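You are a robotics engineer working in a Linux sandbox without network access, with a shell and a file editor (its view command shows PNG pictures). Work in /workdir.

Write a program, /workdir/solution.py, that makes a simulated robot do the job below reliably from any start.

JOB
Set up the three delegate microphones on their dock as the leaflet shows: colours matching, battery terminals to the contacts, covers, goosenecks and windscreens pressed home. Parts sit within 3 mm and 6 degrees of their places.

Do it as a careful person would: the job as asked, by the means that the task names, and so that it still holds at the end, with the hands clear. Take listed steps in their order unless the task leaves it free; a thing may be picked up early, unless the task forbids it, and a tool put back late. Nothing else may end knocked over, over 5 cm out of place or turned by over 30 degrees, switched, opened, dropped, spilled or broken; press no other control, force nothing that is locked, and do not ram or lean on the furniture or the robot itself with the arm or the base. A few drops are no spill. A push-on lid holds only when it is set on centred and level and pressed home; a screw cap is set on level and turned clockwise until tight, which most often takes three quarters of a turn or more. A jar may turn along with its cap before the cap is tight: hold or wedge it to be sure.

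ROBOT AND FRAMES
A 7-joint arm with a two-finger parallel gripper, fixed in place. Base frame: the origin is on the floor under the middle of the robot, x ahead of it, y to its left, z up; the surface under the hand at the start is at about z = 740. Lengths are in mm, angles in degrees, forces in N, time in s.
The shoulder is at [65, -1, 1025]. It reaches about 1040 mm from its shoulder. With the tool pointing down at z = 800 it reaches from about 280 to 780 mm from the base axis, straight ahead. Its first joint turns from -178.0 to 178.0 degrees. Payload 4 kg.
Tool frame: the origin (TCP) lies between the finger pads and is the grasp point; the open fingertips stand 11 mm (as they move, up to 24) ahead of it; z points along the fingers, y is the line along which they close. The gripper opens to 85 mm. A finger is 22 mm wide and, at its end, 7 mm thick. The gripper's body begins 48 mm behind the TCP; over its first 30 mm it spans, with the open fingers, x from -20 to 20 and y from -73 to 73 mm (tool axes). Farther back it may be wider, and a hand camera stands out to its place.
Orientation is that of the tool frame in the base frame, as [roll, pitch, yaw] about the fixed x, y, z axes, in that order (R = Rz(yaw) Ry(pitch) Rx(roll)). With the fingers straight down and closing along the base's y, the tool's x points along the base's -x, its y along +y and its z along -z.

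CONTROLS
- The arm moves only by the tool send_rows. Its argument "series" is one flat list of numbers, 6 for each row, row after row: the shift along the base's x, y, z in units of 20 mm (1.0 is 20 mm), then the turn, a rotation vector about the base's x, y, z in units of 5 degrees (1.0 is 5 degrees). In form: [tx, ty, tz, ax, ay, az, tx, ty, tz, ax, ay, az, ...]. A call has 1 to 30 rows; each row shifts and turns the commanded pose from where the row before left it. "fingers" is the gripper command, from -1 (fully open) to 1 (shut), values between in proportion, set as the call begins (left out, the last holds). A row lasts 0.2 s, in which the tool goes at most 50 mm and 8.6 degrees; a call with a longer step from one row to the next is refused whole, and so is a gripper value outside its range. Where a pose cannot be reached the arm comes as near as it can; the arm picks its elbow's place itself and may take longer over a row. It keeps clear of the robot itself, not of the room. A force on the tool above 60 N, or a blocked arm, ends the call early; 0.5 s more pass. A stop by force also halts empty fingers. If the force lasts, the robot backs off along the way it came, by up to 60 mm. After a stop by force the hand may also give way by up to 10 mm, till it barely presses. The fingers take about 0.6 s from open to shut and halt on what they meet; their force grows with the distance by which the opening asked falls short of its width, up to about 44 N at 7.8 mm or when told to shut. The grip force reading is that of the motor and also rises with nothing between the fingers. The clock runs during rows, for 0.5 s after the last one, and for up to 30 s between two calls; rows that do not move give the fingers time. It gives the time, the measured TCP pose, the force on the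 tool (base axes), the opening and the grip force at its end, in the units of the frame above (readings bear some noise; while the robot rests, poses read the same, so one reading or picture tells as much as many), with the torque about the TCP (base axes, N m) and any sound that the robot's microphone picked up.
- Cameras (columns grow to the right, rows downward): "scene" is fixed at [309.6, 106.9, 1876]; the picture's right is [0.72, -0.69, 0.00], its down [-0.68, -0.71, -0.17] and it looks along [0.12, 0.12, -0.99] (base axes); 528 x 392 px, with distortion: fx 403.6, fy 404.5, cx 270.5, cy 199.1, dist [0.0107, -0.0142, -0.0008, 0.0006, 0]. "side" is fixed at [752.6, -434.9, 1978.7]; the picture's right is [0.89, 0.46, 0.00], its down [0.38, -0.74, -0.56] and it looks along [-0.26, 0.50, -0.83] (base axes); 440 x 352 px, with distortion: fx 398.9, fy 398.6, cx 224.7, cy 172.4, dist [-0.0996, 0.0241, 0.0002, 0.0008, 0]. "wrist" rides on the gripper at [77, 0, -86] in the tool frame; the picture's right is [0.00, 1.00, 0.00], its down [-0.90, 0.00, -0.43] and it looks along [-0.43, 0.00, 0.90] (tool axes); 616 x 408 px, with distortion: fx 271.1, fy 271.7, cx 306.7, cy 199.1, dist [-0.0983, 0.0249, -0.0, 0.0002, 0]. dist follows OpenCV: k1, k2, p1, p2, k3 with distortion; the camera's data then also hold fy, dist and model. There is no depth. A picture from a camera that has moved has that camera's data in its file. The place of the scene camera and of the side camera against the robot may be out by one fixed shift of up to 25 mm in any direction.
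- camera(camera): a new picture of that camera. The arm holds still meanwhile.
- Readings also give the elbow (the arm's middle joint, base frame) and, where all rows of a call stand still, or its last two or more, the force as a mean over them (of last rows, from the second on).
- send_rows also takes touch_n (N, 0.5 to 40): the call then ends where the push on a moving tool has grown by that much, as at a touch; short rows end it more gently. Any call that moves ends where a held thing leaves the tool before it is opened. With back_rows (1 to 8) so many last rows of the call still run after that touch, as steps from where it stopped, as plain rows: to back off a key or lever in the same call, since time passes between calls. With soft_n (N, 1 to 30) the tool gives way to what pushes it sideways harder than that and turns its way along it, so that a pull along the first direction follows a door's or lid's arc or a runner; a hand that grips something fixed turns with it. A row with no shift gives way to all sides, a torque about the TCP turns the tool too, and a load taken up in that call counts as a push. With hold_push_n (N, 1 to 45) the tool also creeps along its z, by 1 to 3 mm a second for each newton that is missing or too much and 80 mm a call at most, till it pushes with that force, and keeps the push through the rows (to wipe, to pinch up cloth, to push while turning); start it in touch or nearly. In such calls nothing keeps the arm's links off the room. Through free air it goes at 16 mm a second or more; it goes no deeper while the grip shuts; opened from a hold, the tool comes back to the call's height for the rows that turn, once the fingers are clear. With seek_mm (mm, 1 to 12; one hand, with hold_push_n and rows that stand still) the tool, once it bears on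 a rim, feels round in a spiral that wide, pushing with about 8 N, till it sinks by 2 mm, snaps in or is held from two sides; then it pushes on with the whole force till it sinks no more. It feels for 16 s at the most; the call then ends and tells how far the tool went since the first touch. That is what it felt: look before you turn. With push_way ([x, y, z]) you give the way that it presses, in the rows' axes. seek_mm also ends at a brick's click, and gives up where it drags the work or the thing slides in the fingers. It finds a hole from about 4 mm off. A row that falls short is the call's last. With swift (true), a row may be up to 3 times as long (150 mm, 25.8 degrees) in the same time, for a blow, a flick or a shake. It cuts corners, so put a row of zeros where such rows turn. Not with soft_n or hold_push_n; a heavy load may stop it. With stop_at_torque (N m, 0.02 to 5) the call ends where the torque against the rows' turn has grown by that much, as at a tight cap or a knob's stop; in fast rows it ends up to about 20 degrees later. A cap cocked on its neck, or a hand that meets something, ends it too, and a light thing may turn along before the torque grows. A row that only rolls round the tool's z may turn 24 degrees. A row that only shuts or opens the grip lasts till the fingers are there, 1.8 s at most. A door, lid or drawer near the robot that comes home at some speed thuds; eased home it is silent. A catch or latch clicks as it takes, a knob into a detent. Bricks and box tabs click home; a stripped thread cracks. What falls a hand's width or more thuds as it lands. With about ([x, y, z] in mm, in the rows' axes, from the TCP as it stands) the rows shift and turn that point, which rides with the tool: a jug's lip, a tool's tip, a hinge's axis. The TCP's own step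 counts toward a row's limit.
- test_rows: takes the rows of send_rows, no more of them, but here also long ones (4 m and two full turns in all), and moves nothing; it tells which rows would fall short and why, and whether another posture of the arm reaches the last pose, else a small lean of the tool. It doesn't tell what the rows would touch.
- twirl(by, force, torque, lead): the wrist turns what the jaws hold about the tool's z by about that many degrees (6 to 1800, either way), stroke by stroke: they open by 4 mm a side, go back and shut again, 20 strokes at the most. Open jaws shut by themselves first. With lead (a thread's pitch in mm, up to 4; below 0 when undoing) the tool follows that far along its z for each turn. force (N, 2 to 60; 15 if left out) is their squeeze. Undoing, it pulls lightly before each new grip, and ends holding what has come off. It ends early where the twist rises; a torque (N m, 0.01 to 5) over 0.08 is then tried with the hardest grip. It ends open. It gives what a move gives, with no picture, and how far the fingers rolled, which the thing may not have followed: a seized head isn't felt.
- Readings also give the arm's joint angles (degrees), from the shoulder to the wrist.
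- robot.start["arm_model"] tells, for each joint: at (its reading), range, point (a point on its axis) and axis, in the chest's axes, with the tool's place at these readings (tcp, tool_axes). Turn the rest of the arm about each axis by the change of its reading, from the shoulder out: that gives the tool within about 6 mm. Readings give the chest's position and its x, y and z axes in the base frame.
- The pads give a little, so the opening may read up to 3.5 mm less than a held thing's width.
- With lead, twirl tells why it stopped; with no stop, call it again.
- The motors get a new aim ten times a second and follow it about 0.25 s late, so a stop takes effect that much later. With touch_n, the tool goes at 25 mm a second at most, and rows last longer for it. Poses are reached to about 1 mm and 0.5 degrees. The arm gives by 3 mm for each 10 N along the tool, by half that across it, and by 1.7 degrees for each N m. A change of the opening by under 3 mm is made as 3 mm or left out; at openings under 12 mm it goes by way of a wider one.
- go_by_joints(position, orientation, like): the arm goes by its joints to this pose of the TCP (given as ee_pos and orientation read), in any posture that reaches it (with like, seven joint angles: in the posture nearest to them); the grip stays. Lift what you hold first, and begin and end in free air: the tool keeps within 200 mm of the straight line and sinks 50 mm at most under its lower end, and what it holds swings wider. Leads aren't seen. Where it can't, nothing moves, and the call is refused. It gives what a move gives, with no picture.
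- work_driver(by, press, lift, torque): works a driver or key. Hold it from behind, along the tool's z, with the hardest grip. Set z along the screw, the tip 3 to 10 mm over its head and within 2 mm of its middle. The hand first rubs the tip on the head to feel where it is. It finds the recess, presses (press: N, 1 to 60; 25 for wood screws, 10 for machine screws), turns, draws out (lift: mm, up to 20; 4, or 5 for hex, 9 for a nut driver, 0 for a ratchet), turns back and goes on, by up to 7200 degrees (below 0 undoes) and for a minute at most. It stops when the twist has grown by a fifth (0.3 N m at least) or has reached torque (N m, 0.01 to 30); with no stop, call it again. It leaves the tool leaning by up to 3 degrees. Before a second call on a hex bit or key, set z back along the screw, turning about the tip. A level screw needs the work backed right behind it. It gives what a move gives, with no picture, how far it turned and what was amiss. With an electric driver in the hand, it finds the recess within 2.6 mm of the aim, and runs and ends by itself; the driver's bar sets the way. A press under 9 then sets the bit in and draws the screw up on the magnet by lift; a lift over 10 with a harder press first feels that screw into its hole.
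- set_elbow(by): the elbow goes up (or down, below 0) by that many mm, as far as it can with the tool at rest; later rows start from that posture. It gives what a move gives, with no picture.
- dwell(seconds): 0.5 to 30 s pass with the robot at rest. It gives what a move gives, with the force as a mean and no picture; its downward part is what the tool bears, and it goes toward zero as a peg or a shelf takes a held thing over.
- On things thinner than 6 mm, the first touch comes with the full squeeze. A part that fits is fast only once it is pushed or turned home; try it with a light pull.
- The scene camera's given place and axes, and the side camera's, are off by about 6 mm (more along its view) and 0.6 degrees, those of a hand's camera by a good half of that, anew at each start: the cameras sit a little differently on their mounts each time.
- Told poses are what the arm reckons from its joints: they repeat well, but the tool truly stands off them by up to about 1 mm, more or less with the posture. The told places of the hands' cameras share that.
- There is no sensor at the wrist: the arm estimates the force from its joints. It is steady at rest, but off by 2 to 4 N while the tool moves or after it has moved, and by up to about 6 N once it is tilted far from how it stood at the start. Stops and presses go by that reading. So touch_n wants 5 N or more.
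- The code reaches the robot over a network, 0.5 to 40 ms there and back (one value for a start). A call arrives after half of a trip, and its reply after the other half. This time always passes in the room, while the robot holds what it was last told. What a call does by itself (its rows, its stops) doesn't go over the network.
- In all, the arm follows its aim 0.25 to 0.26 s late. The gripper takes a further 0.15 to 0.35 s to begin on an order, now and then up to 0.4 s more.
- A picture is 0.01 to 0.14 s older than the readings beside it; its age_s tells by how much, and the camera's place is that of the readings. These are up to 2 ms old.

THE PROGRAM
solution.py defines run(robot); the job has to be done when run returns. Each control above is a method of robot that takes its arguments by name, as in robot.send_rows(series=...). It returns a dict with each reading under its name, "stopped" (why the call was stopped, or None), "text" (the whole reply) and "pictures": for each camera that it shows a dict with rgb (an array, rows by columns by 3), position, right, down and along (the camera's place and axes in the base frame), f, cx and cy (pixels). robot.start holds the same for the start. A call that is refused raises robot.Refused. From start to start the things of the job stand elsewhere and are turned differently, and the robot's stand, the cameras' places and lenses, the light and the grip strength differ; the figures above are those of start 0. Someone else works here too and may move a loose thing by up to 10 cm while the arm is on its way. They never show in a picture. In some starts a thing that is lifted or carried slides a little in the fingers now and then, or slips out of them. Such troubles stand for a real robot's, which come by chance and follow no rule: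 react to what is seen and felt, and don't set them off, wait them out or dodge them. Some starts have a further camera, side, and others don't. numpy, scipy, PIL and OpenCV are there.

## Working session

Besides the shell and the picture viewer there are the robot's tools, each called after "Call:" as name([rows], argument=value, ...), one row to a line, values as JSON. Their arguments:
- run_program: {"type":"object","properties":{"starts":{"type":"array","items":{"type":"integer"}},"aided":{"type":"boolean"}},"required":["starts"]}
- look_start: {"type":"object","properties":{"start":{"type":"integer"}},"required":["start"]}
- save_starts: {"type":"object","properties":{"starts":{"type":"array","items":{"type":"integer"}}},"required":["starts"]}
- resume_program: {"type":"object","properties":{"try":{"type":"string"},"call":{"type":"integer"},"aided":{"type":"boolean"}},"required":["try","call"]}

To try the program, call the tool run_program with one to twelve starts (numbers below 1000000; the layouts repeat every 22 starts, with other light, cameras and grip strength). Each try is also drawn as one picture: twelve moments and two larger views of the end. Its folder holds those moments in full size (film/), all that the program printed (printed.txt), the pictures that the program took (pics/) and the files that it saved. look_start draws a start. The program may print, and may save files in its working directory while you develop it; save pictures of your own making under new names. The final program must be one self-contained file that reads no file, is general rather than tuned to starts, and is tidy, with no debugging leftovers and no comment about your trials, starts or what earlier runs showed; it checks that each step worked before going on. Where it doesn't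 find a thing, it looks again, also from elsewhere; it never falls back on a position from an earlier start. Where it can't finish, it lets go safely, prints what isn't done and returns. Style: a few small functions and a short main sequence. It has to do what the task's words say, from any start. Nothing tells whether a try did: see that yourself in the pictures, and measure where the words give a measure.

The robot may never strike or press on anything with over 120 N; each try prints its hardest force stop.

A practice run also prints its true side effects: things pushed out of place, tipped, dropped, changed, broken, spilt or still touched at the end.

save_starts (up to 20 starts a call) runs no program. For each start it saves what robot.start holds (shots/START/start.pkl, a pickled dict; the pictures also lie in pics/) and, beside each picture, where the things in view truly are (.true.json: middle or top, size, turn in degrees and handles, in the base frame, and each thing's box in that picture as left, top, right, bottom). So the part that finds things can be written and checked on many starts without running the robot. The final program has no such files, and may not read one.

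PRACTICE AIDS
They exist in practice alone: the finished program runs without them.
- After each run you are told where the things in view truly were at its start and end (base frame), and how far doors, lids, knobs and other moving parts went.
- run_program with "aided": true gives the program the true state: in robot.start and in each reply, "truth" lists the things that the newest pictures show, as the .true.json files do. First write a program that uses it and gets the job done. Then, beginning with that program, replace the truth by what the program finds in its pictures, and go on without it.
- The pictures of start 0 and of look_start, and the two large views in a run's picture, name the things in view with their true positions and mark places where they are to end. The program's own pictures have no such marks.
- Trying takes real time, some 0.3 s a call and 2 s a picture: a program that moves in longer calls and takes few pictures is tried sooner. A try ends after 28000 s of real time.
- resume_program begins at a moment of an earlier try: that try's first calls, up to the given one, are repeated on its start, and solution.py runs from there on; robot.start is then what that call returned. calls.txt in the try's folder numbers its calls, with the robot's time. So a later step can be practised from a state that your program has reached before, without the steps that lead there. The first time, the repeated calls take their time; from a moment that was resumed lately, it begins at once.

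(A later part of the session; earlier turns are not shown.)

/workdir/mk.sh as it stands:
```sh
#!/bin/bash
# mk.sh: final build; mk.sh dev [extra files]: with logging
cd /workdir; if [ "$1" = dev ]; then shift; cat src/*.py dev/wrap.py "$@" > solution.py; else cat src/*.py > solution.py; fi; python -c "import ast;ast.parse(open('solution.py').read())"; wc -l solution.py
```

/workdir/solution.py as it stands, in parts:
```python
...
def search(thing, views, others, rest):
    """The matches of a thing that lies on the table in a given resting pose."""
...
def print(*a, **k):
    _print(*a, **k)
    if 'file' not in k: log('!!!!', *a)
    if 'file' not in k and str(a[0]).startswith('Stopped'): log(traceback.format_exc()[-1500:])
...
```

Call:
run_program(starts=[4410,4411,4412,4413,4414,4415,4416,4417,4418,4419,4420,4421])

```text
start 4410: the program ran to its end; ended at 903 s after 479 calls; force stops 0; side effects: none; picture: runs/043_start4410/film.png
truly, at the start (base frame, mm): charging dock middle [543.0, -147.0, 751.0], turned 92.0 degrees; delegate unit middle [586.0, 83.0, 758.0], turned -103.0 degrees; block battery middle [368.0, -509.0, 749.0], turned -106.0 degrees; name plate middle [477.0, -505.0, 778.0], turned -93.0 degrees; delegate unit middle [720.0, 301.0, 758.0], turned -105.0 degrees; block battery middle [384.0, -434.0, 749.0], turned -55.0 degrees; name plate middle [485.0, -370.0, 778.0], turned -93.0 degrees; delegate unit middle [546.0, 243.0, 758.0], turned -118.0 degrees; block battery middle [382.0, -299.0, 749.0], turned 78.0 degrees; name plate middle [481.0, -437.0, 778.0], turned -93.0 degrees; battery cover middle [416.0, 198.0, 747.0], turned -153.0 degrees; gooseneck middle [543.0, -441.0, 837.0], turned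 -3.0 degrees; foam windscreen middle [633.0, -444.0, 753.0], turned 2.0 degrees; battery cover middle [314.0, 155.0, 747.0], turned -137.0 degrees; gooseneck middle [539.0, -509.0, 837.0], turned -3.0 degrees; foam windscreen middle [352.0, -204.0, 753.0], turned 13.0 degrees
truly, at the end (base frame, mm): charging dock middle [543.0, -147.0, 751.0], turned 92.0 degrees; delegate unit middle [544.0, -241.0, 772.0], turned 92.0 degrees; block battery middle [538.0, -148.0, 776.0], turned 93.0 degrees; name plate middle [605.0, -240.0, 798.0], turned 92.0 degrees; delegate unit middle [540.0, -148.0, 772.0], turned 92.0 degrees; block battery middle [534.0, -53.0, 776.0], turned 93.0 degrees; name plate middle [601.0, -146.0, 798.0], turned 92.0 degrees; delegate unit middle [536.0, -53.0, 772.0], turned 92.0 degrees; block battery middle [542.0, -241.0, 776.0], turned 93.0 degrees; name plate middle [595.0, -51.0, 798.0], turned 92.0 degrees; battery cover middle [542.0, -241.0, 793.0], turned 92.0 degrees; gooseneck middle [492.0, -243.0, 857.0], turned 64.0 degrees; foam windscreen middle [492.0, -243.0, 934.0], turned -131.0 degrees; battery cover middle [538.0, -148.0, 793.0], turned -88.0 degrees; gooseneck middle [488.0, -150.0, 857.0], turned 20.0 degrees; foam windscreen middle [488.0, -150.0, 934.0], turned -133.0 degrees
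All three microphones are set up.

start 4411: the program ran to its end; ended at 940 s after 494 calls; force stops 0; side effects: none; picture: runs/043_start4411/film.png
truly, at the start (base frame, mm): charging dock middle [446.0, -67.0, 751.0], turned -87.0 degrees; delegate unit middle [520.0, 133.0, 758.0], turned -95.0 degrees; block battery middle [588.0, -49.0, 749.0], turned -18.0 degrees; name plate middle [393.0, -414.0, 778.0], turned -114.0 degrees; delegate unit middle [522.0, 431.0, 758.0], turned -59.0 degrees; block battery middle [594.0, 25.0, 749.0], turned 78.0 degrees; name plate middle [448.0, -290.0, 778.0], turned -114.0 degrees; delegate unit middle [583.0, 274.0, 758.0], turned -71.0 degrees; block battery middle [296.0, -217.0, 749.0], turned -177.0 degrees; name plate middle [420.0, -352.0, 778.0], turned -114.0 degrees; battery cover middle [332.0, 273.0, 747.0], turned 179.0 degrees; gooseneck middle [478.0, -378.0, 837.0], turned -24.0 degrees; foam windscreen middle [280.0, -307.0, 753.0], turned -92.0 degrees; battery cover middle [321.0, 393.0, 747.0], turned 10.0 degrees; gooseneck middle [450.0, -440.0, 837.0], turned -24.0 degrees; foam windscreen middle [311.0, -56.0, 753.0], turned 53.0 degrees
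truly, at the end (base frame, mm): charging dock middle [446.0, -67.0, 751.0], turned -87.0 degrees; delegate unit middle [448.0, 28.0, 772.0], turned -88.0 degrees; block battery middle [453.0, -66.0, 776.0], turned -87.0 degrees; name plate middle [388.0, 25.0, 798.0], turned -88.0 degrees; delegate unit middle [451.0, -67.0, 772.0], turned -87.0 degrees; block battery middle [457.0, -161.0, 776.0], turned -87.0 degrees; name plate middle [391.0, -69.0, 798.0], turned -88.0 degrees; delegate unit middle [455.0, -161.0, 772.0], turned -87.0 degrees; block battery middle [449.0, 28.0, 776.0], turned -88.0 degrees; name plate middle [395.0, -163.0, 798.0], turned -88.0 degrees; battery cover middle [450.0, 28.0, 793.0], turned 92.0 degrees; gooseneck middle [500.0, 30.0, 857.0], turned 79.0 degrees; foam windscreen middle [500.0, 30.0, 934.0], turned 111.0 degrees; battery cover middle [453.0, -67.0, 793.0], turned -88.0 degrees; gooseneck middle [503.0, -65.0, 857.0], turned 21.0 degrees; foam windscreen middle [503.0, -65.0, 934.0], turned -130.0 degrees
unit (green): it slipped in the fingers
unit (green): it slipped in the fingers
plate (blue): it is not where it was
All three microphones are set up.

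start 4412: the program ran to its end; ended at 970 s after 511 calls; force stops 0; side effects: none; picture: runs/043_start4412/film.png
truly, at the start (base frame, mm): charging dock middle [423.0, 239.0, 751.0], turned -94.0 degrees; delegate unit middle [580.0, 261.0, 758.0], turned 11.0 degrees; block battery middle [273.0, -121.0, 749.0], turned -100.0 degrees; name plate middle [439.0, -108.0, 778.0], turned -98.0 degrees; delegate unit middle [580.0, 596.0, 758.0], turned 158.0 degrees; block battery middle [269.0, 88.0, 749.0], turned 58.0 degrees; name plate middle [459.0, 26.0, 778.0], turned -98.0 degrees; delegate unit middle [416.0, 497.0, 758.0], turned 84.0 degrees; block battery middle [248.0, 362.0, 749.0], turned -146.0 degrees; name plate middle [449.0, -41.0, 778.0], turned -98.0 degrees; battery cover middle [252.0, 692.0, 747.0], turned -121.0 degrees; gooseneck middle [511.0, -50.0, 837.0], turned -8.0 degrees; foam windscreen middle [689.0, -187.0, 753.0], turned -77.0 degrees; battery cover middle [242.0, 444.0, 747.0], turned -33.0 degrees; gooseneck middle [502.0, -117.0, 837.0], turned -8.0 degrees; foam windscreen middle [330.0, -100.0, 753.0], turned 88.0 degrees
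truly, at the end (base frame, mm): charging dock middle [423.0, 239.0, 751.0], turned -94.0 degrees; delegate unit middle [435.0, 334.0, 772.0], turned -94.0 degrees; block battery middle [430.0, 238.0, 776.0], turned -94.0 degrees; name plate middle [376.0, 338.0, 798.0], turned -94.0 degrees; delegate unit middle [429.0, 239.0, 772.0], turned -94.0 degrees; block battery middle [437.0, 333.0, 776.0], turned -94.0 degrees; name plate middle [370.0, 243.0, 798.0], turned -94.0 degrees; delegate unit middle [422.0, 144.0, 772.0], turned -94.0 degrees; block battery middle [423.0, 144.0, 776.0], turned -93.0 degrees; name plate middle [362.0, 148.0, 798.0], turned -94.0 degrees; battery cover middle [437.0, 334.0, 793.0], turned 86.0 degrees; gooseneck middle [487.0, 331.0, 857.0], turned -7.0 degrees; foam windscreen middle [487.0, 331.0, 934.0], turned 146.0 degrees; battery cover middle [431.0, 239.0, 793.0], turned -94.0 degrees; gooseneck middle [481.0, 235.0, 857.0], turned 58.0 degrees; foam windscreen middle [481.0, 235.0, 934.0], turned 167.0 degrees
unit (blue): it is not where it was
All three microphones are set up.

start 4413: the program ran to its end; ended at 932 s after 528 calls; force stops 0; side effects: none; picture: runs/043_start4413/film.png
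truly, at the start (base frame, mm): charging dock middle [641.0, 277.0, 751.0], turned -44.0 degrees; delegate unit middle [454.0, 403.0, 758.0], turned -40.0 degrees; block battery middle [576.0, 53.0, 749.0], turned -35.0 degrees; name plate middle [837.0, -85.0, 778.0], turned -52.0 degrees; delegate unit middle [208.0, 411.0, 758.0], turned -27.0 degrees; block battery middle [444.0, 92.0, 749.0], turned -96.0 degrees; name plate middle [754.0, 22.0, 778.0], turned -52.0 degrees; delegate unit middle [472.0, 566.0, 758.0], turned -44.0 degrees; block battery middle [336.0, 266.0, 749.0], turned -123.0 degrees; name plate middle [796.0, -32.0, 778.0], turned -52.0 degrees; battery cover middle [134.0, 510.0, 747.0], turned 138.0 degrees; gooseneck middle [845.0, 7.0, 837.0], turned 38.0 degrees; foam windscreen middle [638.0, -93.0, 753.0], turned -161.0 degrees; battery cover middle [308.0, 372.0, 747.0], turned -136.0 degrees; gooseneck middle [887.0, -47.0, 837.0], turned 38.0 degrees; foam windscreen middle [661.0, 41.0, 753.0], turned 136.0 degrees
truly, at the end (base frame, mm): charging dock middle [642.0, 277.0, 751.0], turned -44.0 degrees; delegate unit middle [577.0, 348.0, 772.0], turned -44.0 degrees; block battery middle [579.0, 348.0, 776.0], turned -44.0 degrees; name plate middle [535.0, 305.0, 798.0], turned -45.0 degrees; delegate unit middle [646.0, 281.0, 772.0], turned -44.0 degrees; block battery middle [647.0, 282.0, 776.0], turned -44.0 degrees; name plate middle [604.0, 238.0, 798.0], turned -44.0 degrees; delegate unit middle [713.0, 215.0, 772.0], turned -44.0 degrees; block battery middle [715.0, 216.0, 776.0], turned -44.0 degrees; name plate middle [671.0, 170.0, 798.0], turned -44.0 degrees; battery cover middle [579.0, 349.0, 793.0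], turned 136.0 degrees; gooseneck middle [613.0, 385.0, 857.0], turned 68.0 degrees; foam windscreen middle [613.0, 385.0, 934.0], turned 150.0 degrees; battery cover middle [647.0, 283.0, 793.0], turned 136.0 degrees; gooseneck middle [682.0, 318.0, 857.0], turned 83.0 degrees; foam windscreen middle [682.0, 318.0, 934.0], turned -90.0 degrees
unit (green): it is not where it was
All three microphones are set up.

start 4414: the program ran to its end; ended at 993 s after 548 calls; force stops 0; side effects: none; picture: runs/043_start4414/film.png
truly, at the start (base frame, mm): charging dock middle [442.0, 329.0, 751.0], turned -47.0 degrees; delegate unit middle [233.0, 450.0, 758.0], turned 141.0 degrees; block battery middle [560.0, 124.0, 749.0], turned 128.0 degrees; name plate middle [732.0, 94.0, 778.0], turned -48.0 degrees; delegate unit middle [246.0, 789.0, 758.0], turned 15.0 degrees; block battery middle [262.0, 278.0, 749.0], turned 104.0 degrees; name plate middle [641.0, 195.0, 778.0], turned -48.0 degrees; delegate unit middle [317.0, 638.0, 758.0], turned -50.0 degrees; block battery middle [289.0, 197.0, 749.0], turned 55.0 degrees; name plate middle [686.0, 145.0, 778.0], turned -48.0 degrees; battery cover middle [1.0, 482.0, 747.0], turned -118.0 degrees; gooseneck middle [733.0, 187.0, 837.0], turned 42.0 degrees; foam windscreen middle [430.0, 58.0, 753.0], turned -109.0 degrees; battery cover middle [121.0, 554.0, 747.0], turned -171.0 degrees; gooseneck middle [779.0, 137.0, 837.0], turned 42.0 degrees; foam windscreen middle [410.0, 163.0, 753.0], turned -135.0 degrees
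truly, at the end (base frame, mm): charging dock middle [442.0, 329.0, 751.0], turned -47.0 degrees; delegate unit middle [382.0, 402.0, 772.0], turned -47.0 degrees; block battery middle [385.0, 404.0, 776.0], turned -47.0 degrees; name plate middle [338.0, 362.0, 798.0], turned -47.0 degrees; delegate unit middle [446.0, 333.0, 772.0], turned -47.0 degrees; block battery middle [511.0, 265.0, 776.0], turned -47.0 degrees; name plate middle [401.0, 293.0, 798.0], turned -47.0 degrees; delegate unit middle [510.0, 263.0, 772.0], turned -47.0 degrees; block battery middle [447.0, 333.0, 776.0], turned -47.0 degrees; name plate middle [465.0, 222.0, 798.0], turned -47.0 degrees; battery cover middle [384.0, 404.0, 793.0], turned 133.0 degrees; gooseneck middle [420.0, 438.0, 857.0], turned 84.0 degrees; foam windscreen middle [420.0, 438.0, 934.0], turned 171.0 degrees; battery cover middle [447.0, 334.0, 793.0], turned 133.0 degrees; gooseneck middle [484.0, 368.0, 857.0], turned 83.0 degrees; foam windscreen middle [484.0, 368.0, 934.0], turned -107.0 degrees
All three microphones are set up.

start 4415: the program ran to its end; ended at 1019 s after 562 calls; force stops 0; side effects: none; picture: runs/043_start4415/film.png
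truly, at the start (base frame, mm): charging dock middle [488.0, 315.0, 751.0], turned -42.0 degrees; delegate unit middle [309.0, 633.0, 758.0], turned 155.0 degrees; block battery middle [335.0, 210.0, 749.0], turned 94.0 degrees; name plate middle [774.0, 57.0, 778.0], turned -42.0 degrees; delegate unit middle [69.0, 676.0, 758.0], turned -121.0 degrees; block battery middle [434.0, 169.0, 749.0], turned -179.0 degrees; name plate middle [672.0, 148.0, 778.0], turned -42.0 degrees; delegate unit middle [164.0, 520.0, 758.0], turned -163.0 degrees; block battery middle [245.0, 295.0, 749.0], turned 106.0 degrees; name plate middle [723.0, 103.0, 778.0], turned -42.0 degrees; battery cover middle [257.0, 405.0, 747.0], turned 23.0 degrees; gooseneck middle [765.0, 150.0, 837.0], turned 48.0 degrees; foam windscreen middle [398.0, 97.0, 753.0], turned -125.0 degrees; battery cover middle [113.0, 392.0, 747.0], turned 0.0 degrees; gooseneck middle [816.0, 104.0, 837.0], turned 48.0 degrees; foam windscreen middle [672.0, -70.0, 753.0], turned 61.0 degrees
truly, at the end (base frame, mm): charging dock middle [488.0, 315.0, 751.0], turned -42.0 degrees; delegate unit middle [421.0, 383.0, 772.0], turned -42.0 degrees; block battery middle [423.0, 385.0, 776.0], turned -42.0 degrees; name plate middle [380.0, 338.0, 798.0], turned -42.0 degrees; delegate unit middle [492.0, 319.0, 772.0], turned -42.0 degrees; block battery middle [563.0, 259.0, 776.0], turned -42.0 degrees; name plate middle [451.0, 275.0, 798.0], turned -42.0 degrees; delegate unit middle [562.0, 256.0, 772.0], turned -42.0 degrees; block battery middle [493.0, 320.0, 776.0], turned -41.0 degrees; name plate middle [522.0, 212.0, 798.0], turned -42.0 degrees; battery cover middle [423.0, 384.0, 793.0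], turned -42.0 degrees; gooseneck middle [456.0, 421.0, 857.0], turned 86.0 degrees; foam windscreen middle [456.0, 421.0, 934.0], turned 154.0 degrees; battery cover middle [493.0, 321.0, 793.0], turned -42.0 degrees; gooseneck middle [527.0, 358.0, 857.0], turned 86.0 degrees; foam windscreen middle [527.0, 358.0, 934.0], turned -120.0 degrees
windscreen (green): it is not where it was
All three microphones are set up.

start 4416: the program ran to its end; ended at 848 s after 472 calls; force stops 0; side effects: none; picture: runs/043_start4416/film.png
truly, at the start (base frame, mm): charging dock middle [485.0, 394.0, 751.0], turned -57.0 degrees; delegate unit middle [287.0, 509.0, 758.0], turned -32.0 degrees; block battery middle [419.0, 250.0, 749.0], turned 33.0 degrees; name plate middle [693.0, 90.0, 778.0], turned -43.0 degrees; delegate unit middle [118.0, 714.0, 758.0], turned -77.0 degrees; block battery middle [488.0, 151.0, 749.0], turned 42.0 degrees; name plate middle [594.0, 182.0, 778.0], turned -43.0 degrees; delegate unit middle [283.0, 692.0, 758.0], turned -24.0 degrees; block battery middle [448.0, 91.0, 749.0], turned 10.0 degrees; name plate middle [644.0, 136.0, 778.0], turned -43.0 degrees; battery cover middle [28.0, 591.0, 747.0], turned -89.0 degrees; gooseneck middle [687.0, 182.0, 837.0], turned 47.0 degrees; foam windscreen middle [559.0, -13.0, 753.0], turned 165.0 degrees; battery cover middle [164.0, 570.0, 747.0], turned -16.0 degrees; gooseneck middle [736.0, 136.0, 837.0], turned 47.0 degrees; foam windscreen middle [673.0, 2.0, 753.0], turned 134.0 degrees
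truly, at the end (base frame, mm): charging dock middle [485.0, 394.0, 751.0], turned -57.0 degrees; delegate unit middle [438.0, 477.0, 772.0], turned -57.0 degrees; block battery middle [439.0, 478.0, 776.0], turned -55.0 degrees; name plate middle [388.0, 445.0, 798.0], turned -56.0 degrees; delegate unit middle [489.0, 397.0, 772.0], turned -56.0 degrees; block battery middle [492.0, 398.0, 776.0], turned -57.0 degrees; name plate middle [439.0, 364.0, 798.0], turned -56.0 degrees; delegate unit middle [542.0, 319.0, 772.0], turned -56.0 degrees; block battery middle [544.0, 321.0, 776.0], turned -56.0 degrees; name plate middle [492.0, 286.0, 798.0], turned -56.0 degrees; battery cover middle [439.0, 478.0, 793.0], turned 123.0 degrees; gooseneck middle [481.0, 506.0, 857.0], turned 94.0 degrees; foam windscreen middle [481.0, 506.0, 934.0], turned 163.0 degrees; battery cover middle [491.0, 398.0, 793.0], turned -56.0 degrees; gooseneck middle [532.0, 426.0, 857.0], turned 77.0 degrees; foam windscreen middle [532.0, 426.0, 934.0], turned -177.0 degrees
All three microphones are set up.

start 4417: the program ran to its end; ended at 844 s after 477 calls; force stops 0; side effects: none; picture: runs/043_start4417/film.png
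truly, at the start (base frame, mm): charging dock middle [441.0, 386.0, 751.0], turned 123.0 degrees; delegate unit middle [284.0, 247.0, 758.0], turned -26.0 degrees; block battery middle [395.0, 165.0, 749.0], turned -67.0 degrees; name plate middle [700.0, 9.0, 778.0], turned -62.0 degrees; delegate unit middle [108.0, 590.0, 758.0], turned 44.0 degrees; block battery middle [413.0, 58.0, 749.0], turned 101.0 degrees; name plate middle [635.0, 128.0, 778.0], turned -62.0 degrees; delegate unit middle [319.0, 586.0, 758.0], turned -27.0 degrees; block battery middle [488.0, 76.0, 749.0], turned -120.0 degrees; name plate middle [668.0, 69.0, 778.0], turned -62.0 degrees; battery cover middle [59.0, 494.0, 747.0], turned 114.0 degrees; gooseneck middle [723.0, 99.0, 837.0], turned 28.0 degrees; foam windscreen middle [787.0, 211.0, 753.0], turned -56.0 degrees; battery cover middle [134.0, 414.0, 747.0], turned -45.0 degrees; gooseneck middle [755.0, 39.0, 837.0], turned 28.0 degrees; foam windscreen middle [435.0, 129.0, 753.0], turned -131.0 degrees
truly, at the end (base frame, mm): charging dock middle [441.0, 386.0, 751.0], turned 123.0 degrees; delegate unit middle [489.0, 305.0, 772.0], turned 123.0 degrees; block battery middle [488.0, 304.0, 776.0], turned 123.0 degrees; name plate middle [540.0, 338.0, 798.0], turned 123.0 degrees; delegate unit middle [439.0, 383.0, 772.0], turned 123.0 degrees; block battery middle [438.0, 382.0, 776.0], turned 122.0 degrees; name plate middle [489.0, 417.0, 798.0], turned 123.0 degrees; delegate unit middle [386.0, 462.0, 772.0], turned 123.0 degrees; block battery middle [384.0, 462.0, 776.0], turned 123.0 degrees; name plate middle [436.0, 496.0, 798.0], turned 123.0 degrees; battery cover middle [488.0, 303.0, 793.0],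 turned 123.0 degrees; gooseneck middle [446.0, 276.0, 857.0], turned 70.0 degrees; foam windscreen middle [446.0, 276.0, 934.0], turned -41.0 degrees; battery cover middle [437.0, 382.0, 793.0], turned -57.0 degrees; gooseneck middle [395.0, 355.0, 857.0], turned 72.0 degrees; foam windscreen middle [395.0, 355.0, 934.0], turned 166.0 degrees
All three microphones are set up.

start 4418: the program ran to its end; ended at 836 s after 463 calls; force stops 0; side effects: none; picture: runs/043_start4418/film.png
truly, at the start (base frame, mm): charging dock middle [561.0, 65.0, 751.0], turned 0.0 degrees; delegate unit middle [588.0, 288.0, 758.0], turned -93.0 degrees; block battery middle [348.0, 131.0, 749.0], turned 88.0 degrees; name plate middle [505.0, -294.0, 778.0], turned -92.0 degrees; delegate unit middle [543.0, 591.0, 758.0], turned 142.0 degrees; block battery middle [381.0, -123.0, 749.0], turned -180.0 degrees; name plate middle [511.0, -158.0, 778.0], turned -92.0 degrees; delegate unit middle [537.0, 405.0, 758.0], turned 107.0 degrees; block battery middle [343.0, 340.0, 749.0], turned 48.0 degrees; name plate middle [508.0, -226.0, 778.0], turned -92.0 degrees; battery cover middle [427.0, 535.0, 747.0], turned 168.0 degrees; gooseneck middle [571.0, -228.0, 837.0], turned -2.0 degrees; foam windscreen middle [746.0, -281.0, 753.0], turned -171.0 degrees; battery cover middle [578.0, 205.0, 747.0], turned -171.0 degrees; gooseneck middle [568.0, -296.0, 837.0], turned -2.0 degrees; foam windscreen middle [364.0, -334.0, 753.0], turned -120.0 degrees
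truly, at the end (base frame, mm): charging dock middle [561.0, 65.0, 751.0], turned 0.0 degrees; delegate unit middle [465.0, 70.0, 772.0], turned 0.0 degrees; block battery middle [465.0, 72.0, 776.0], turned 1.0 degrees; name plate middle [466.0, 9.0, 798.0], turned 0.0 degrees; delegate unit middle [562.0, 70.0, 772.0], turned 0.0 degrees; block battery middle [657.0, 70.0, 776.0], turned -2.0 degrees; name plate middle [562.0, 9.0, 798.0], turned 0.0 degrees; delegate unit middle [657.0, 69.0, 772.0], turned 0.0 degrees; block battery middle [562.0, 70.0, 776.0], turned 0.0 degrees; name plate middle [658.0, 9.0, 798.0], turned 0.0 degrees; battery cover middle [465.0, 72.0, 793.0], turned -180.0 degrees; gooseneck middle [465.0, 122.0, 857.0], turned 47.0 degrees; foam windscreen middle [465.0, 122.0, 934.0], turned 157.0 degrees; battery cover middle [562.0, 72.0, 793.0], turned 180.0 degrees; gooseneck middle [562.0, 122.0, 857.0], turned 27.0 degrees; foam windscreen middle [562.0, 122.0, 934.0], turned -101.0 degrees
All three microphones are set up.

start 4419: the program ran to its end; ended at 892 s after 505 calls; force stops 0; side effects: none; picture: runs/043_start4419/film.png
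truly, at the start (base frame, mm): charging dock middle [463.0, 330.0, 751.0], turned -50.0 degrees; delegate unit middle [311.0, 460.0, 758.0], turned -45.0 degrees; block battery middle [727.0, -48.0, 749.0], turned -63.0 degrees; name plate middle [673.0, 33.0, 778.0], turned -40.0 degrees; delegate unit middle [30.0, 528.0, 758.0], turned 24.0 degrees; block battery middle [419.0, 102.0, 749.0], turned 29.0 degrees; name plate middle [569.0, 121.0, 778.0], turned -40.0 degrees; delegate unit middle [202.0, 568.0, 758.0], turned -122.0 degrees; block battery middle [352.0, 236.0, 749.0], turned 140.0 degrees; name plate middle [621.0, 77.0, 778.0], turned -40.0 degrees; battery cover middle [130.0, 727.0, 747.0], turned 113.0 degrees; gooseneck middle [662.0, 125.0, 837.0], turned 50.0 degrees; foam windscreen middle [781.0, 169.0, 753.0], turned 95.0 degrees; battery cover middle [66.0, 646.0, 747.0], turned 108.0 degrees; gooseneck middle [713.0, 81.0, 837.0], turned 50.0 degrees; foam windscreen middle [708.0, 297.0, 753.0], turned 49.0 degrees
truly, at the end (base frame, mm): charging dock middle [463.0, 330.0, 751.0], turned -50.0 degrees; delegate unit middle [406.0, 407.0, 772.0], turned -50.0 degrees; block battery middle [530.0, 263.0, 776.0], turned -49.0 degrees; name plate middle [361.0, 368.0, 798.0], turned -50.0 degrees; delegate unit middle [466.0, 333.0, 772.0], turned -50.0 degrees; block battery middle [467.0, 334.0, 776.0], turned -49.0 degrees; name plate middle [421.0, 295.0, 798.0], turned -50.0 degrees; delegate unit middle [528.0, 261.0, 772.0], turned -49.0 degrees; block battery middle [408.0, 408.0, 776.0], turned -50.0 degrees; name plate middle [482.0, 222.0, 798.0], turned -49.0 degrees; battery cover middle [408.0, 408.0, 793.0],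 turned 130.0 degrees; gooseneck middle [446.0, 440.0, 857.0], turned 37.0 degrees; foam windscreen middle [446.0, 440.0, 934.0], turned 161.0 degrees; battery cover middle [468.0, 334.0, 793.0], turned 130.0 degrees; gooseneck middle [506.0, 366.0, 857.0], turned 122.0 degrees; foam windscreen middle [506.0, 366.0, 934.0], turned -113.0 degrees
All three microphones are set up.

start 4420: the program ran to its end; ended at 967 s after 526 calls; force stops 0; side effects: none; picture: runs/043_start4420/film.png
truly, at the start (base frame, mm): charging dock middle [542.0, 356.0, 751.0], turned -43.0 degrees; delegate unit middle [399.0, 524.0, 758.0], turned 149.0 degrees; block battery middle [505.0, 145.0, 749.0], turned 18.0 degrees; name plate middle [761.0, 44.0, 778.0], turned -48.0 degrees; delegate unit middle [286.0, 683.0, 758.0], turned -49.0 degrees; block battery middle [400.0, 288.0, 749.0], turned -86.0 degrees; name plate middle [670.0, 145.0, 778.0], turned -48.0 degrees; delegate unit middle [130.0, 602.0, 758.0], turned 138.0 degrees; block battery middle [605.0, 70.0, 749.0], turned 53.0 degrees; name plate middle [716.0, 95.0, 778.0], turned -48.0 degrees; battery cover middle [200.0, 360.0, 747.0], turned -121.0 degrees; gooseneck middle [763.0, 137.0, 837.0], turned 42.0 degrees; foam windscreen middle [719.0, -85.0, 753.0], turned 164.0 degrees; battery cover middle [280.0, 443.0, 747.0], turned 27.0 degrees; gooseneck middle [808.0, 86.0, 837.0], turned 42.0 degrees; foam windscreen middle [304.0, 198.0, 753.0], turned 95.0 degrees
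truly, at the end (base frame, mm): charging dock middle [542.0, 356.0, 751.0], turned -43.0 degrees; delegate unit middle [477.0, 425.0, 772.0], turned -43.0 degrees; block battery middle [547.0, 360.0, 776.0], turned -43.0 degrees; name plate middle [436.0, 381.0, 798.0], turned -43.0 degrees; delegate unit middle [546.0, 359.0, 772.0], turned -43.0 degrees; block battery middle [479.0, 427.0, 776.0], turned -43.0 degrees; name plate middle [505.0, 315.0, 798.0], turned -43.0 degrees; delegate unit middle [614.0, 295.0, 772.0], turned -43.0 degrees; block battery middle [615.0, 296.0, 776.0], turned -44.0 degrees; name plate middle [574.0, 252.0, 798.0], turned -43.0 degrees; battery cover middle [478.0, 426.0, 793.0], turned 137.0 degrees; gooseneck middle [513.0, 463.0, 857.0], turned 87.0 degrees; foam windscreen middle [513.0, 463.0, 934.0], turned 153.0 degrees; battery cover middle [548.0, 361.0, 793.0], turned -43.0 degrees; gooseneck middle [582.0, 397.0, 857.0], turned 69.0 degrees; foam windscreen middle [582.0, 397.0, 934.0], turned -105.0 degrees
windscreen (blue): it does not show in the fingers
All three microphones are set up.

start 4421: the program ran to its end; ended at 901 s after 472 calls; force stops 0; side effects: none; picture: runs/043_start4421/film.png
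truly, at the start (base frame, mm): charging dock middle [556.0, 352.0, 751.0], turned 134.0 degrees; delegate unit middle [357.0, 455.0, 758.0], turned -43.0 degrees; block battery middle [455.0, 84.0, 749.0], turned 56.0 degrees; name plate middle [764.0, 76.0, 778.0], turned -54.0 degrees; delegate unit middle [232.0, 682.0, 758.0], turned -143.0 degrees; block battery middle [498.0, 199.0, 749.0], turned -72.0 degrees; name plate middle [684.0, 185.0, 778.0], turned -54.0 degrees; delegate unit middle [337.0, 551.0, 758.0], turned -46.0 degrees; block battery middle [434.0, 249.0, 749.0], turned 79.0 degrees; name plate middle [724.0, 130.0, 778.0], turned -54.0 degrees; battery cover middle [197.0, 562.0, 747.0], turned -121.0 degrees; gooseneck middle [775.0, 168.0, 837.0], turned 36.0 degrees; foam windscreen middle [584.0, 48.0, 753.0], turned 123.0 degrees; battery cover middle [129.0, 460.0, 747.0], turned 53.0 degrees; gooseneck middle [815.0, 113.0, 837.0], turned 36.0 degrees; foam windscreen middle [666.0, 28.0, 753.0], turned -82.0 degrees
truly, at the end (base frame, mm): charging dock middle [556.0, 352.0, 751.0], turned 134.0 degrees; delegate unit middle [621.0, 282.0, 772.0], turned 134.0 degrees; block battery middle [552.0, 348.0, 776.0], turned 134.0 degrees; name plate middle [665.0, 323.0, 798.0], turned 134.0 degrees; delegate unit middle [555.0, 350.0, 772.0], turned 134.0 degrees; block battery middle [620.0, 281.0, 776.0], turned 134.0 degrees; name plate middle [599.0, 391.0, 798.0], turned 134.0 degrees; delegate unit middle [488.0, 418.0, 772.0], turned 134.0 degrees; block battery middle [486.0, 417.0, 776.0], turned 134.0 degrees; name plate middle [531.0, 460.0, 798.0], turned 135.0 degrees; battery cover middle [619.0, 280.0, 793.0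], turned 134.0 degrees; gooseneck middle [583.0, 245.0, 857.0], turned 45.0 degrees; foam windscreen middle [583.0, 245.0, 934.0], turned -81.0 degrees; battery cover middle [553.0, 348.0, 793.0], turned -46.0 degrees; gooseneck middle [517.0, 313.0, 857.0], turned 65.0 degrees; foam windscreen middle [517.0, 313.0, 934.0], turned 150.0 degrees
All three microphones are set up.
```

```bash
cd /workdir; cp -r src keep/src_043; awk '/===== windscreen \(blue\)/,/===== plate \(red\)/' runs/043_start4420/log.txt | grep -v -E "^  #[0-9]+ (set_)" | cut -c1-175 | head -70; grep -c -E "SWING|SIDESTEP" runs/043*/log.txt | tr '\n' ' '
```

```text
===== windscreen (blue) call 364 cpu 115
PLAN windscreen (blue) cost 3.6 gooseneck (blue) axis 1 (0, 0, 18.5) open 46 tool [545.8, 7.7, 766.2, 180.0, 0.0, 65.9] -> [651.3, 319.9, 934.5, -116.5, 89.8, -20.3]
  #365 send n1 d[0.0, 0.0, 0.0] {'fingers': -0.08235294117647052} t641.5 p[581.3, 397.6, 1017.1][-179.8, 0.1, -30.1] F[0.4, -2.1, 1.5] w46.4/0.0 q[41, 56, 22, 24, -19, 102, -6
  #366 send n23 d[-35.5, -389.9, -185.9] {} t646.6 p[546.3, 7.3, 831.7][179.9, 0.1, 66.2] F[1.7, -0.2, 0.0] w46.4/0.0 q[2, 38, 2, 96, -2, 46, 67]  
  #367 LOOK v59
  RECOG windscreen (blue) True 0.39 moved [0.3, -0.5, 0.2, 0.0, -0.0, 2.9]
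  #368 send n1 d[0.7, -0.5, -0.2] {} t647.5 p[547.1, 6.8, 830.8][179.9, 0.1, 68.9] F[1.3, 0.2, -0.9] w46.4/0.0 q[2, 38, 2, 96, -1, 46, 69]  
  #369 send n13 d[-0.1, -0.0, -64.3] {'touch_n': 10} t650.6 p[547.9, 7.1, 767.3][179.9, 0.1, 68.8] F[-0.7, -2.2, 2.5] w46.4/0.1 q[2, 44, 1, 98, -1, 38, 69]  
  #370 send n1 d[0.0, 0.0, 0.0] {'fingers': 0.43529411764705883} t651.7 p[547.8, 7.1, 767.3][179.9, 0.1, 68.3] F[-0.5, -2.0, 2.3] w24.4/0.0 q[2, 44, 1, 98, -1, 38, 69]  
  #371 send n2 d[0.0, 0.0, 25.0] {} t652.6 p[547.4, 7.2, 792.4][179.8, 0.0, 68.3] F[0.4, -2.6, 2.6] w24.4/0.0 q[2, 42, 1, 97, -1, 41, 68]  
  #372 send n30 d[-45.4, 246.5, 127.1] {} t659.3 p[502.0, 253.8, 918.5][-137.7, 40.0, -19.1] F[1.5, -1.5, 0.2] w24.4/0.1 q[2, 45, 1, 92, -56, 75, -4]  
  #373 send n10 d[149.3, 65.4, 58.4] {} t661.8 p[651.3, 318.8, 977.0][-138.9, 89.5, -42.6] F[3.2, -2.2, -0.3] w24.4/0.1 q[-3, 68, -8, 64, -80, 89, -49]  
  #374 LOOK v60
  GRIP windscreen (blue) False score 0.22 sup 0.22 moved [0.0, 0.0, 0.0, 0.0, 0.0, 0.0]
!!!! windscreen (blue): it does not show in the fingers
  #375 LOOK v61
  GRIP windscreen (blue) False score 0.15 sup 0.15 moved [0.0, 0.0, 0.0, 0.0, 0.0, 0.0]
  #376 send n1 d[0.0, 0.0, 0.0] {'fingers': 0.16705882352941182} t663.9 p[651.2, 318.9, 977.1][-138.6, 89.5, -42.4] F[3.2, -2.0, -0.2] w35.6/0.0 q[-3, 68, -8, 64, -80, 89, -49
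  #377 send n5 d[2.7, -24.9, 40.2] {} t665.4 p[653.3, 294.2, 1016.7][-144.3, 89.4, -48.0] F[2.9, -0.5, -1.9] w35.6/0.0 q[-4, 64, -7, 64, -80, 92, -52]  
  #378 send n1 d[0.0, 0.0, 0.0] {'fingers': -1.0} t666.9 p[653.3, 294.1, 1016.6][-141.9, 89.5, -45.7] F[3.0, -0.5, -1.9] w85.1/0.1 q[-4, 64, -7, 64, -80, 92, -52]  
RELOCATE windscreen (blue) [649.8, 332.9, 959.0, -0.3, 0.5, 96.3]
  #379 send n22 d[-59.8, -29.7, 116.0] {} t672.2 p[593.8, 264.8, 1132.4][-180.0, 0.1, -80.5] F[0.0, 0.3, 2.0] w85.1/0.1 q[25, 48, -5, 17, 4, 115, -108]  
  #380 LOOK v62
  #381 send n20 d[41.0, 59.8, 3.9] {} t676.8 p[634.6, 324.7, 1135.5][-180.0, -19.8, 29.6] F[1.0, -1.9, 0.3] w85.1/0.0 q[22, 37, -21, 42, 15, 82, -6]  
  #382 LOOK v63
  #383 send n20 d[-72.7, -4.3, -2.9] {} t681.4 p[562.3, 320.5, 1132.2][-179.7, -0.1, 139.5] F[2.2, -2.0, -0.1] w85.1/0.0 q[29, 50, -31, 15, 26, 117, 102]  
  #384 LOOK v64
  TRACK dock moved [0.4, -0.2, -0.9, -0.1, -0.1, -0.1]
  CAND windscreen (blue) ['0.29/0.39 [276, 148, 817, -175, 50, -174]', '0.29/0.38 [311, 149, 803, -16, 54, 160]', '0.28/0.46 [651, 337, 911, -4, 10, 56]'] cpu 151
  #385 send n20 d[-302.6, -149.5, -171.4] {} t715.9 p[259.6, 171.2, 961.3][180.0, 0.0, 142.3] F[0.6, 0.1, 0.8] w85.1/0.1 q[-4, 2, -45, 122, 2, 56, 101]  
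  #387 LOOK v65
  #388 send n19 d[16.1, -32.7, 3.2] {} t721.1 p[275.3, 137.9, 964.7][179.7, -19.9, 33.1] F[1.9, -1.2, -1.1] w85.1/0.2 q[-23, -20, -37, 138, -28, 42, 37]  
  #390 LOOK v66
  #391 send n19 d[23.1, -27.1, -3.8] {} t727.3 p[298.5, 111.5, 959.6][-179.9, 0.0, -77.3] F[0.1, -2.1, 1.7] w85.1/0.0 q[-20, 2, -46, 123, 2, 56, -104]  
  #393 LOOK v67
  CAND windscreen (blue) ['1.34/0.89 [603, -1, 753, 5, 90, -63]', '1.34/0.89 [603, -1, 753, 5, 90, -63]', '1.24/0.92 [606, -3, 750, -76, 87, -146]'] cpu 156
  #394 send n18 d[296.7, -165.1, -51.8] {} t737.3 p[594.4, -54.2, 908.8][-179.9, 0.1, -111.6] F[1.0, -0.9, 0.5] w85.1/0.0 q[-22, 41, -28, 78, 20, 66, -120]  
  #395 LOOK v68
  #396 send n20 d[-2.1, 36.6, 2.8] {} t741.9 p[593.2, -17.1, 911.4][179.8, -19.8, -2.4] F[-0.7, -0.1, 1.8] w85.1/0.0 q[-36, 37, -52, 102, 50, 42, -42]  
  #398 LOOK v69
  #399 send n20 d[4.3, 35.0, -3.7] {} t748.6 p[597.8, 17.9, 908.3][179.9, -0.3, 108.3] F[-0.2, 1.5, 0.8] w85.1/0.1 q[-21, 45, -44, 78, 31, 69, 84]  
  #401 LOOK v70
  CAND windscreen (blue) ['1.40/0.88 [603, 0, 753, -173, 90, 118]', '1.40/0.88 [603, 0, 753, -172, 90, 120]', '1.28/0.88 [603, 0, 753, -96, 87, -165]'] cpu 162
  RELOCATED True [602.8, 0.3, 752.8, -172.6, 90.0, 118.5]
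PLAN windscreen (blue) cost 3.8 gooseneck (blue) axis 1 (0, 0, 18.5) open 46 tool [609.5, -17.0, 766.3, 180.0, 0.0, 111.2] -> [651.4, 319.6, 933.8, -124.4, 89.7, -28.3]
  #402 send n1 d[0.0, 0.0, 0.0] {'fingers': -0.08235294117647052} t757.2 p[597.8, 18.0, 908.1][180.0, -0.3, 108.3] F[-0.3, 0.2, 0.6] w46.4/0.1 q[-10, 39, -20, 78, 13, 65, 96] 
  #403 send n8 d[11.7, -35.0, -76.8] {} t759.3 p[609.2, -17.5, 831.4][179.9, 0.0, 111.0] F[-0.7, -0.1, -0.3] w46.4/0.2 q[-12, 46, -19, 81, 16, 55, 101]  
  #404 LOOK v71
  RECOG windscreen (blue) True 0.41 moved [-0.0, 0.1, 0.2, 0.0, 0.0, 0.2]
  #405 send n1 d[0.3, 0.7, 0.1] {} t760.2 p[609.7, -16.8, 831.3][-179.7, 0.3, 111.5] F[-1.0, -0.4, -0.3] w46.4/0.0 q[-12, 46, -19, 80, 17, 56, 101]  
  #406 send n13 d[-0.2, -0.0, -64.8] {'touch_n': 10} t763.3 p[609.2, -16.3, 766.5][179.9, 0.1, 111.5] F[0.2, -1.8, 0.7] w46.4/0.1 q[-12, 52, -17, 83, 19, 48, 99]  
  #407 send n1 d[0.0, 0.0, 0.0] {'fingers': 0.43529411764705883} t764.6 p[609.3, -16.3, 766.4][-179.9, -0.4, 111.5] F[0.3, -1.2, 0.5] w24.9/1.0 q[-12, 52, -18, 83, 18, 48, 100
  #408 send n1 d[0.0, 0.0, 0.0] {'fingers': 0.24705882352941178} t765.7 p[609.3, -16.3, 766.4][-179.9, -0.4, 111.5] F[0.2, -1.1, 0.7] w31.7/0.0 q[-12, 52, -18, 83, 18, 48, 100
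  #409 send n1 d[0.0, 0.0, 0.0] {'fingers': 0.43529411764705883} t766.8 p[609.3, -16.3, 766.5][-179.9, -0.4, 111.5] F[0.3, -1.2, 0.8] w24.0/1.1 q[-12, 52, -18, 83, 18, 48, 100
  #410 send n2 d[0.0, 0.0, 25.0] {} t767.8 p[608.9, -16.3, 791.8][-179.9, -0.4, 111.5] F[0.4, -0.4, 0.6] w24.0/0.4 q[-12, 50, -18, 82, 18, 51, 100]  
  #411 send n30 d[-82.5, 260.8, 124.5] {} t774.4 p[526.8, 245.3, 916.4][-128.6, 24.1, -1.8] F[0.7, -0.5, -2.1] w24.0/0.8 q[-8, 49, -15, 86, -46, 70, 9]  
  #412 send n13 d[125.0, 75.2, 60.8] {} t777.5 p[651.8, 319.9, 977.2][-162.2, 90.0, -65.9] F[1.3, -0.8, -1.4] w24.0/0.4 q[-7, 70, -19, 63, -72, 84, -50]  
  #413 LOOK v72
  GRIP windscreen (blue) True score 1.13 sup 1.13 moved [0.1, -1.1, -0.5, 0.0, 0.0, -0.0]
  HOST True moved [-0.3, -0.1, 0.4, 0.1, 0.2, 0.0]
  #414 send n2 d[-0.1, 0.4, -13.2] {} t778.9 p[652.2, 320.4, 964.2][9.5, 90.0, 105.8] F[2.1, 0.6, 1.0] w24.0/0.8 q[-7, 71, -19, 63, -72, 84, -50]  
  #415 LOOK v73
  GRIP windscreen (blue) True score 1.15 sup 1.15 moved [-0.0, -0.5, -0.2, -0.2, -0.1, -0.0]
  HOST True moved [-0.1, -0.3, 0.7, 0.0, 0.0, 0.0]
  #416 send n3 d[-0.4, -0.6, -2.3] {} t780.4 p[651.7, 320.0, 961.3][-163.4, 90.0, -67.1] F[3.3, 1.3, 1.3] w24.0/0.8 q[-7, 71, -19, 63, -72, 84, -49]  
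  BROUGHT miss [0.1, -0.23, 0.61, 0.29, 0.05, -0.17]
  #417 send n7 d[0.0, 0.0, -9.5] {'touch_n': 8} t782.4 p[651.5, 319.9, 951.4][-167.5, 90.0, -71.2] F[3.8, 0.0, 0.7] w24.0/1.4 q[-7, 72, -19, 62, -72, 83, -49]  
  FELT windscreen (blue) False off seat [-0.2, -0.6, 16.5]
  #418 LOOK v74
  GRIP windscreen (blue) True score 0.93 sup 0.93 moved [0.2, -0.1, -0.0, -0.3, -0.0, -0.0]
runs/043_start4410/log.txt:0 runs/043_start4411/log.txt:0 runs/043_start4412/log.txt:0 runs/043_start4413/log.txt:0 runs/043_start4414/log.txt:0 runs/043_start4415/log.txt:0 runs/043_start4416/log.txt:0 runs/043_start4417/log.txt:0 runs/043_start4418/log.txt:0 runs/043_start4419/log.txt:0 runs/043_start4420/log.txt:0 runs/043_start4421/log.txt:0 
```

```bash
cd /workdir; for d in runs/04[23]*; do echo -n "${d#runs/} "; awk '/^=====/{p=$2 " " $3} /HOME/{h[p]=$4} /PRESSED/{s[p]=$2} /HEIGHT/{g[p]=$4} /LEAN/{l[p]=$4} END{for(k in h) if(k~/blue/ && k!~/unit/) printf "%s:%s/%s/%s ", substr(k,1,4),substr(h[k],1,1),substr(s[k],1,1),g[k]; printf " lean"; for(k in l) printf " %s", l[k]; print ""}' $d/log.txt; done
```

```text
042_start3313 plat:T// goos:T/T/ wind:T/T/0.1 cove:T/T/ batt:T//-1.4  lean 0.3 0.4 0.2
042_start3316 plat:T// goos:T/T/ wind:T/T/-0.2 cove:T/T/ batt:T//-0.6  lean 0.4 0.1 -0.3
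042_start4400 plat:T// goos:T/T/ wind:T/T/-0.0 cove:T/T/ batt:T//-0.7  lean 0.0 0.3 -0.0
042_start4401 plat:T// goos:T/T/ wind:T/T/-0.3 cove:T/T/ batt:T//-0.6  lean 1.5 1.4 1.1
042_start4402 plat:T// goos:T/T/ wind:T/T/0.3 cove:T/T/ batt:T//-1.2  lean 0.5 0.2 0.1
042_start4403 plat:T// goos:T/T/ wind:T/T/-0.4 cove:T/T/ batt:T//-0.8  lean 0.9 -3.6 0.2
042_start4404 plat:T// goos:T/T/ wind:T/T/0.2 cove:T/T/ batt:T//-0.6  lean 0.5 0.1 0.4
042_start4405 plat:T// goos:T/T/ wind:T/T/0.3 cove:T/T/ batt:T//-0.9  lean -0.2 0.4 0.4
042_start4406 plat:T// goos:T/T/ wind:T/T/-0.3 cove:T/T/ batt:T//-1.1  lean -3.4 -0.2 0.3
042_start4407 plat:T// goos:T/T/ wind:T/T/0.0 cove:T/T/ batt:T//-0.4  lean 0.5 1.4 3.4
042_start4408 plat:T// goos:T/T/ wind:T/T/-0.3 cove:T/T/ batt:T//-0.5  lean 0.5 -0.2 0.3
042_start4409 plat:T// goos:T/T/ wind:T/T/0.1 cove:T/T/ batt:T//-1.5  lean 1.1 0.9 0.5
043_start4410 plat:T// goos:T/T/ wind:T/T/-0.1 cove:T/T/ batt:T//-0.1  lean 0.5 -0.4 -0.6
043_start4411 plat:T// goos:T/T/ wind:T/T/-0.1 cove:T/T/ batt:T//-0.9  lean 0.8 1.0 0.4
043_start4412 plat:T// goos:T/T/ wind:T/T/-0.0 cove:T/T/ batt:T//-0.5  lean -0.2 0.9 0.3
043_start4413 plat:T// goos:T/T/ wind:T/T/-0.0 cove:T/T/ batt:T//-0.6  lean -2.6 0.5 1.1
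043_start4414 plat:T// goos:T/T/ wind:T/T/-0.6 cove:T/T/ batt:T//-1.1  lean -2.9 0.1 0.0
043_start4415 plat:T// goos:T/T/ wind:T/T/-0.0 cove:T/T/ batt:T//-1.1  lean 0.5 -3.4 0.0
043_start4416 plat:T// goos:T/T/ wind:T/T/-0.2 cove:T/T/ batt:T//-0.5  lean 0.3 1.1 0.4
043_start4417 plat:T// goos:T/T/ wind:T/T/0.3 cove:T/T/ batt:T//-0.5  lean -1.1 -0.6 -0.8
043_start4418 plat:T// goos:T/T/ wind:T/T/0.8 cove:T/T/ batt:T//-1.1  lean 0.7 0.2 0.4
043_start4419 plat:T// goos:T/T/ wind:T/T/-0.5 cove:T/T/ batt:T//-0.7  lean 0.4 0.9 1.2
043_start4420 plat:T// goos:T/T/ wind:T/T/-0.5 cove:T/T/ batt:T//-0.6  lean 0.0 0.3 -0.6
043_start4421 plat:T// goos:T/T/ wind:T/T/0.8 cove:T/T/ batt:T//-0.4  lean -0.3 -0.4 -0.8
```

```bash
cd /workdir; ./mk.sh; python - <<'EOF'
import ast,re
s=open('/workdir/solution.py').read(); t=ast.parse(s)
names=[]
for n in ast.walk(t):
    if isinstance(n,(ast.FunctionDef,ast.ClassDef)): names.append(n.name)
for n in t.body:
    if isinstance(n,ast.Assign):
        names+= [x.id for tg in n.targets for x in ast.walk(tg) if isinstance(x,ast.Name)]
    if isinstance(n,(ast.Import,ast.ImportFrom)): names+=[a.asname or a.name for a in n.names]
print('unused:',[n for n in names if len(re.findall(r'\b'+n+r'\b',s))<2])
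for f in ast.walk(t):
    if isinstance(f,ast.FunctionDef):
        used={x.id for x in ast.walk(f) if isinstance(x,ast.Name) and isinstance(x.ctx,ast.Load)}
        un=[a.arg for a in f.args.args if a.arg not in used and a.arg not in('_','self')]+[x.id for x in ast.walk(f) if isinstance(x,ast.Name) and isinstance(x.ctx,ast.Store) and x.id not in used and x.id!='_']
        if un: print(f.name,un)
print(sorted(((f.end_lineno-f.lineno+1,f.name) for f in ast.walk(t) if isinstance(f,ast.FunctionDef)),reverse=True)[:8])
print([l for l in s.splitlines() if re.search(r'open\(|truth|pickle|debug|trial|\bstart \d',l)])
EOF
awk 'length>120' solution.py; grep -n "#" solution.py | grep -v -- "-----" | cut -c1-170
```

```text
1697 solution.py
unused: ['run', '__str__']
[(32, 'take'), (31, 'route'), (30, 'install'), (27, 'adjust'), (25, 'calibrate'), (23, 'relocate'), (23, 'plan'), (22, 'survey')]
[]
127:        self.probes = self.edges[:, 0] + np.outer(outward, [0, 0, 4])  # patches may be sunk
141:FOAM_GRIP = 24.0  # a tighter grip pinches the windscreen's hole
226:        if kind == 'gooseneck':  # over its unit, it is the foot of the dark neck that stands out
228:        if kind == 'plate':  # on its unit, it is the white face that stands out
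812:# A pinch closes along an axis of the part, about `centre`. The fingertips go below that by the first of
813:# `depths` that there is room for. A `final` pinch leaves the part free to go into its seat.
815:# A part sits at `seat` on its host, `sink` below the rim, and is past the rim once it is within `entered` of there.
816:# `spins` are the turns about z that look the same. `rests` are the (roll, pitch) at which it may be put down:
817:# the usual one, then those that serve to turn it over.
930:        return None  # the pads would meet a wider piece first
965:        return tool[2, 0] > 0  # from above, the windscreen covers the microphone
1026:        if part.kind == 'plate' and home.cost > 6 and abs(pose[2, 2]) < 0.9:  # the rack serves to stand it up
1216:# Places on its host where a part may come to lie, and where its colour does not give it away.
1462:    if host.kind == 'gooseneck':  # it stands upright, and one picture hardly tells how far off it is
1535:    height = fitting.sink + (15 if arm.edge_on else 3)  # with room for a slide that can't be seen
1625:        if count:  # the last push ended too far to this side
1688:        for plate in parts[-3:-1]:  # fitting the later plates may have shaken these
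1690:    except Exception as trouble:  # whatever went wrong, let go safely
```

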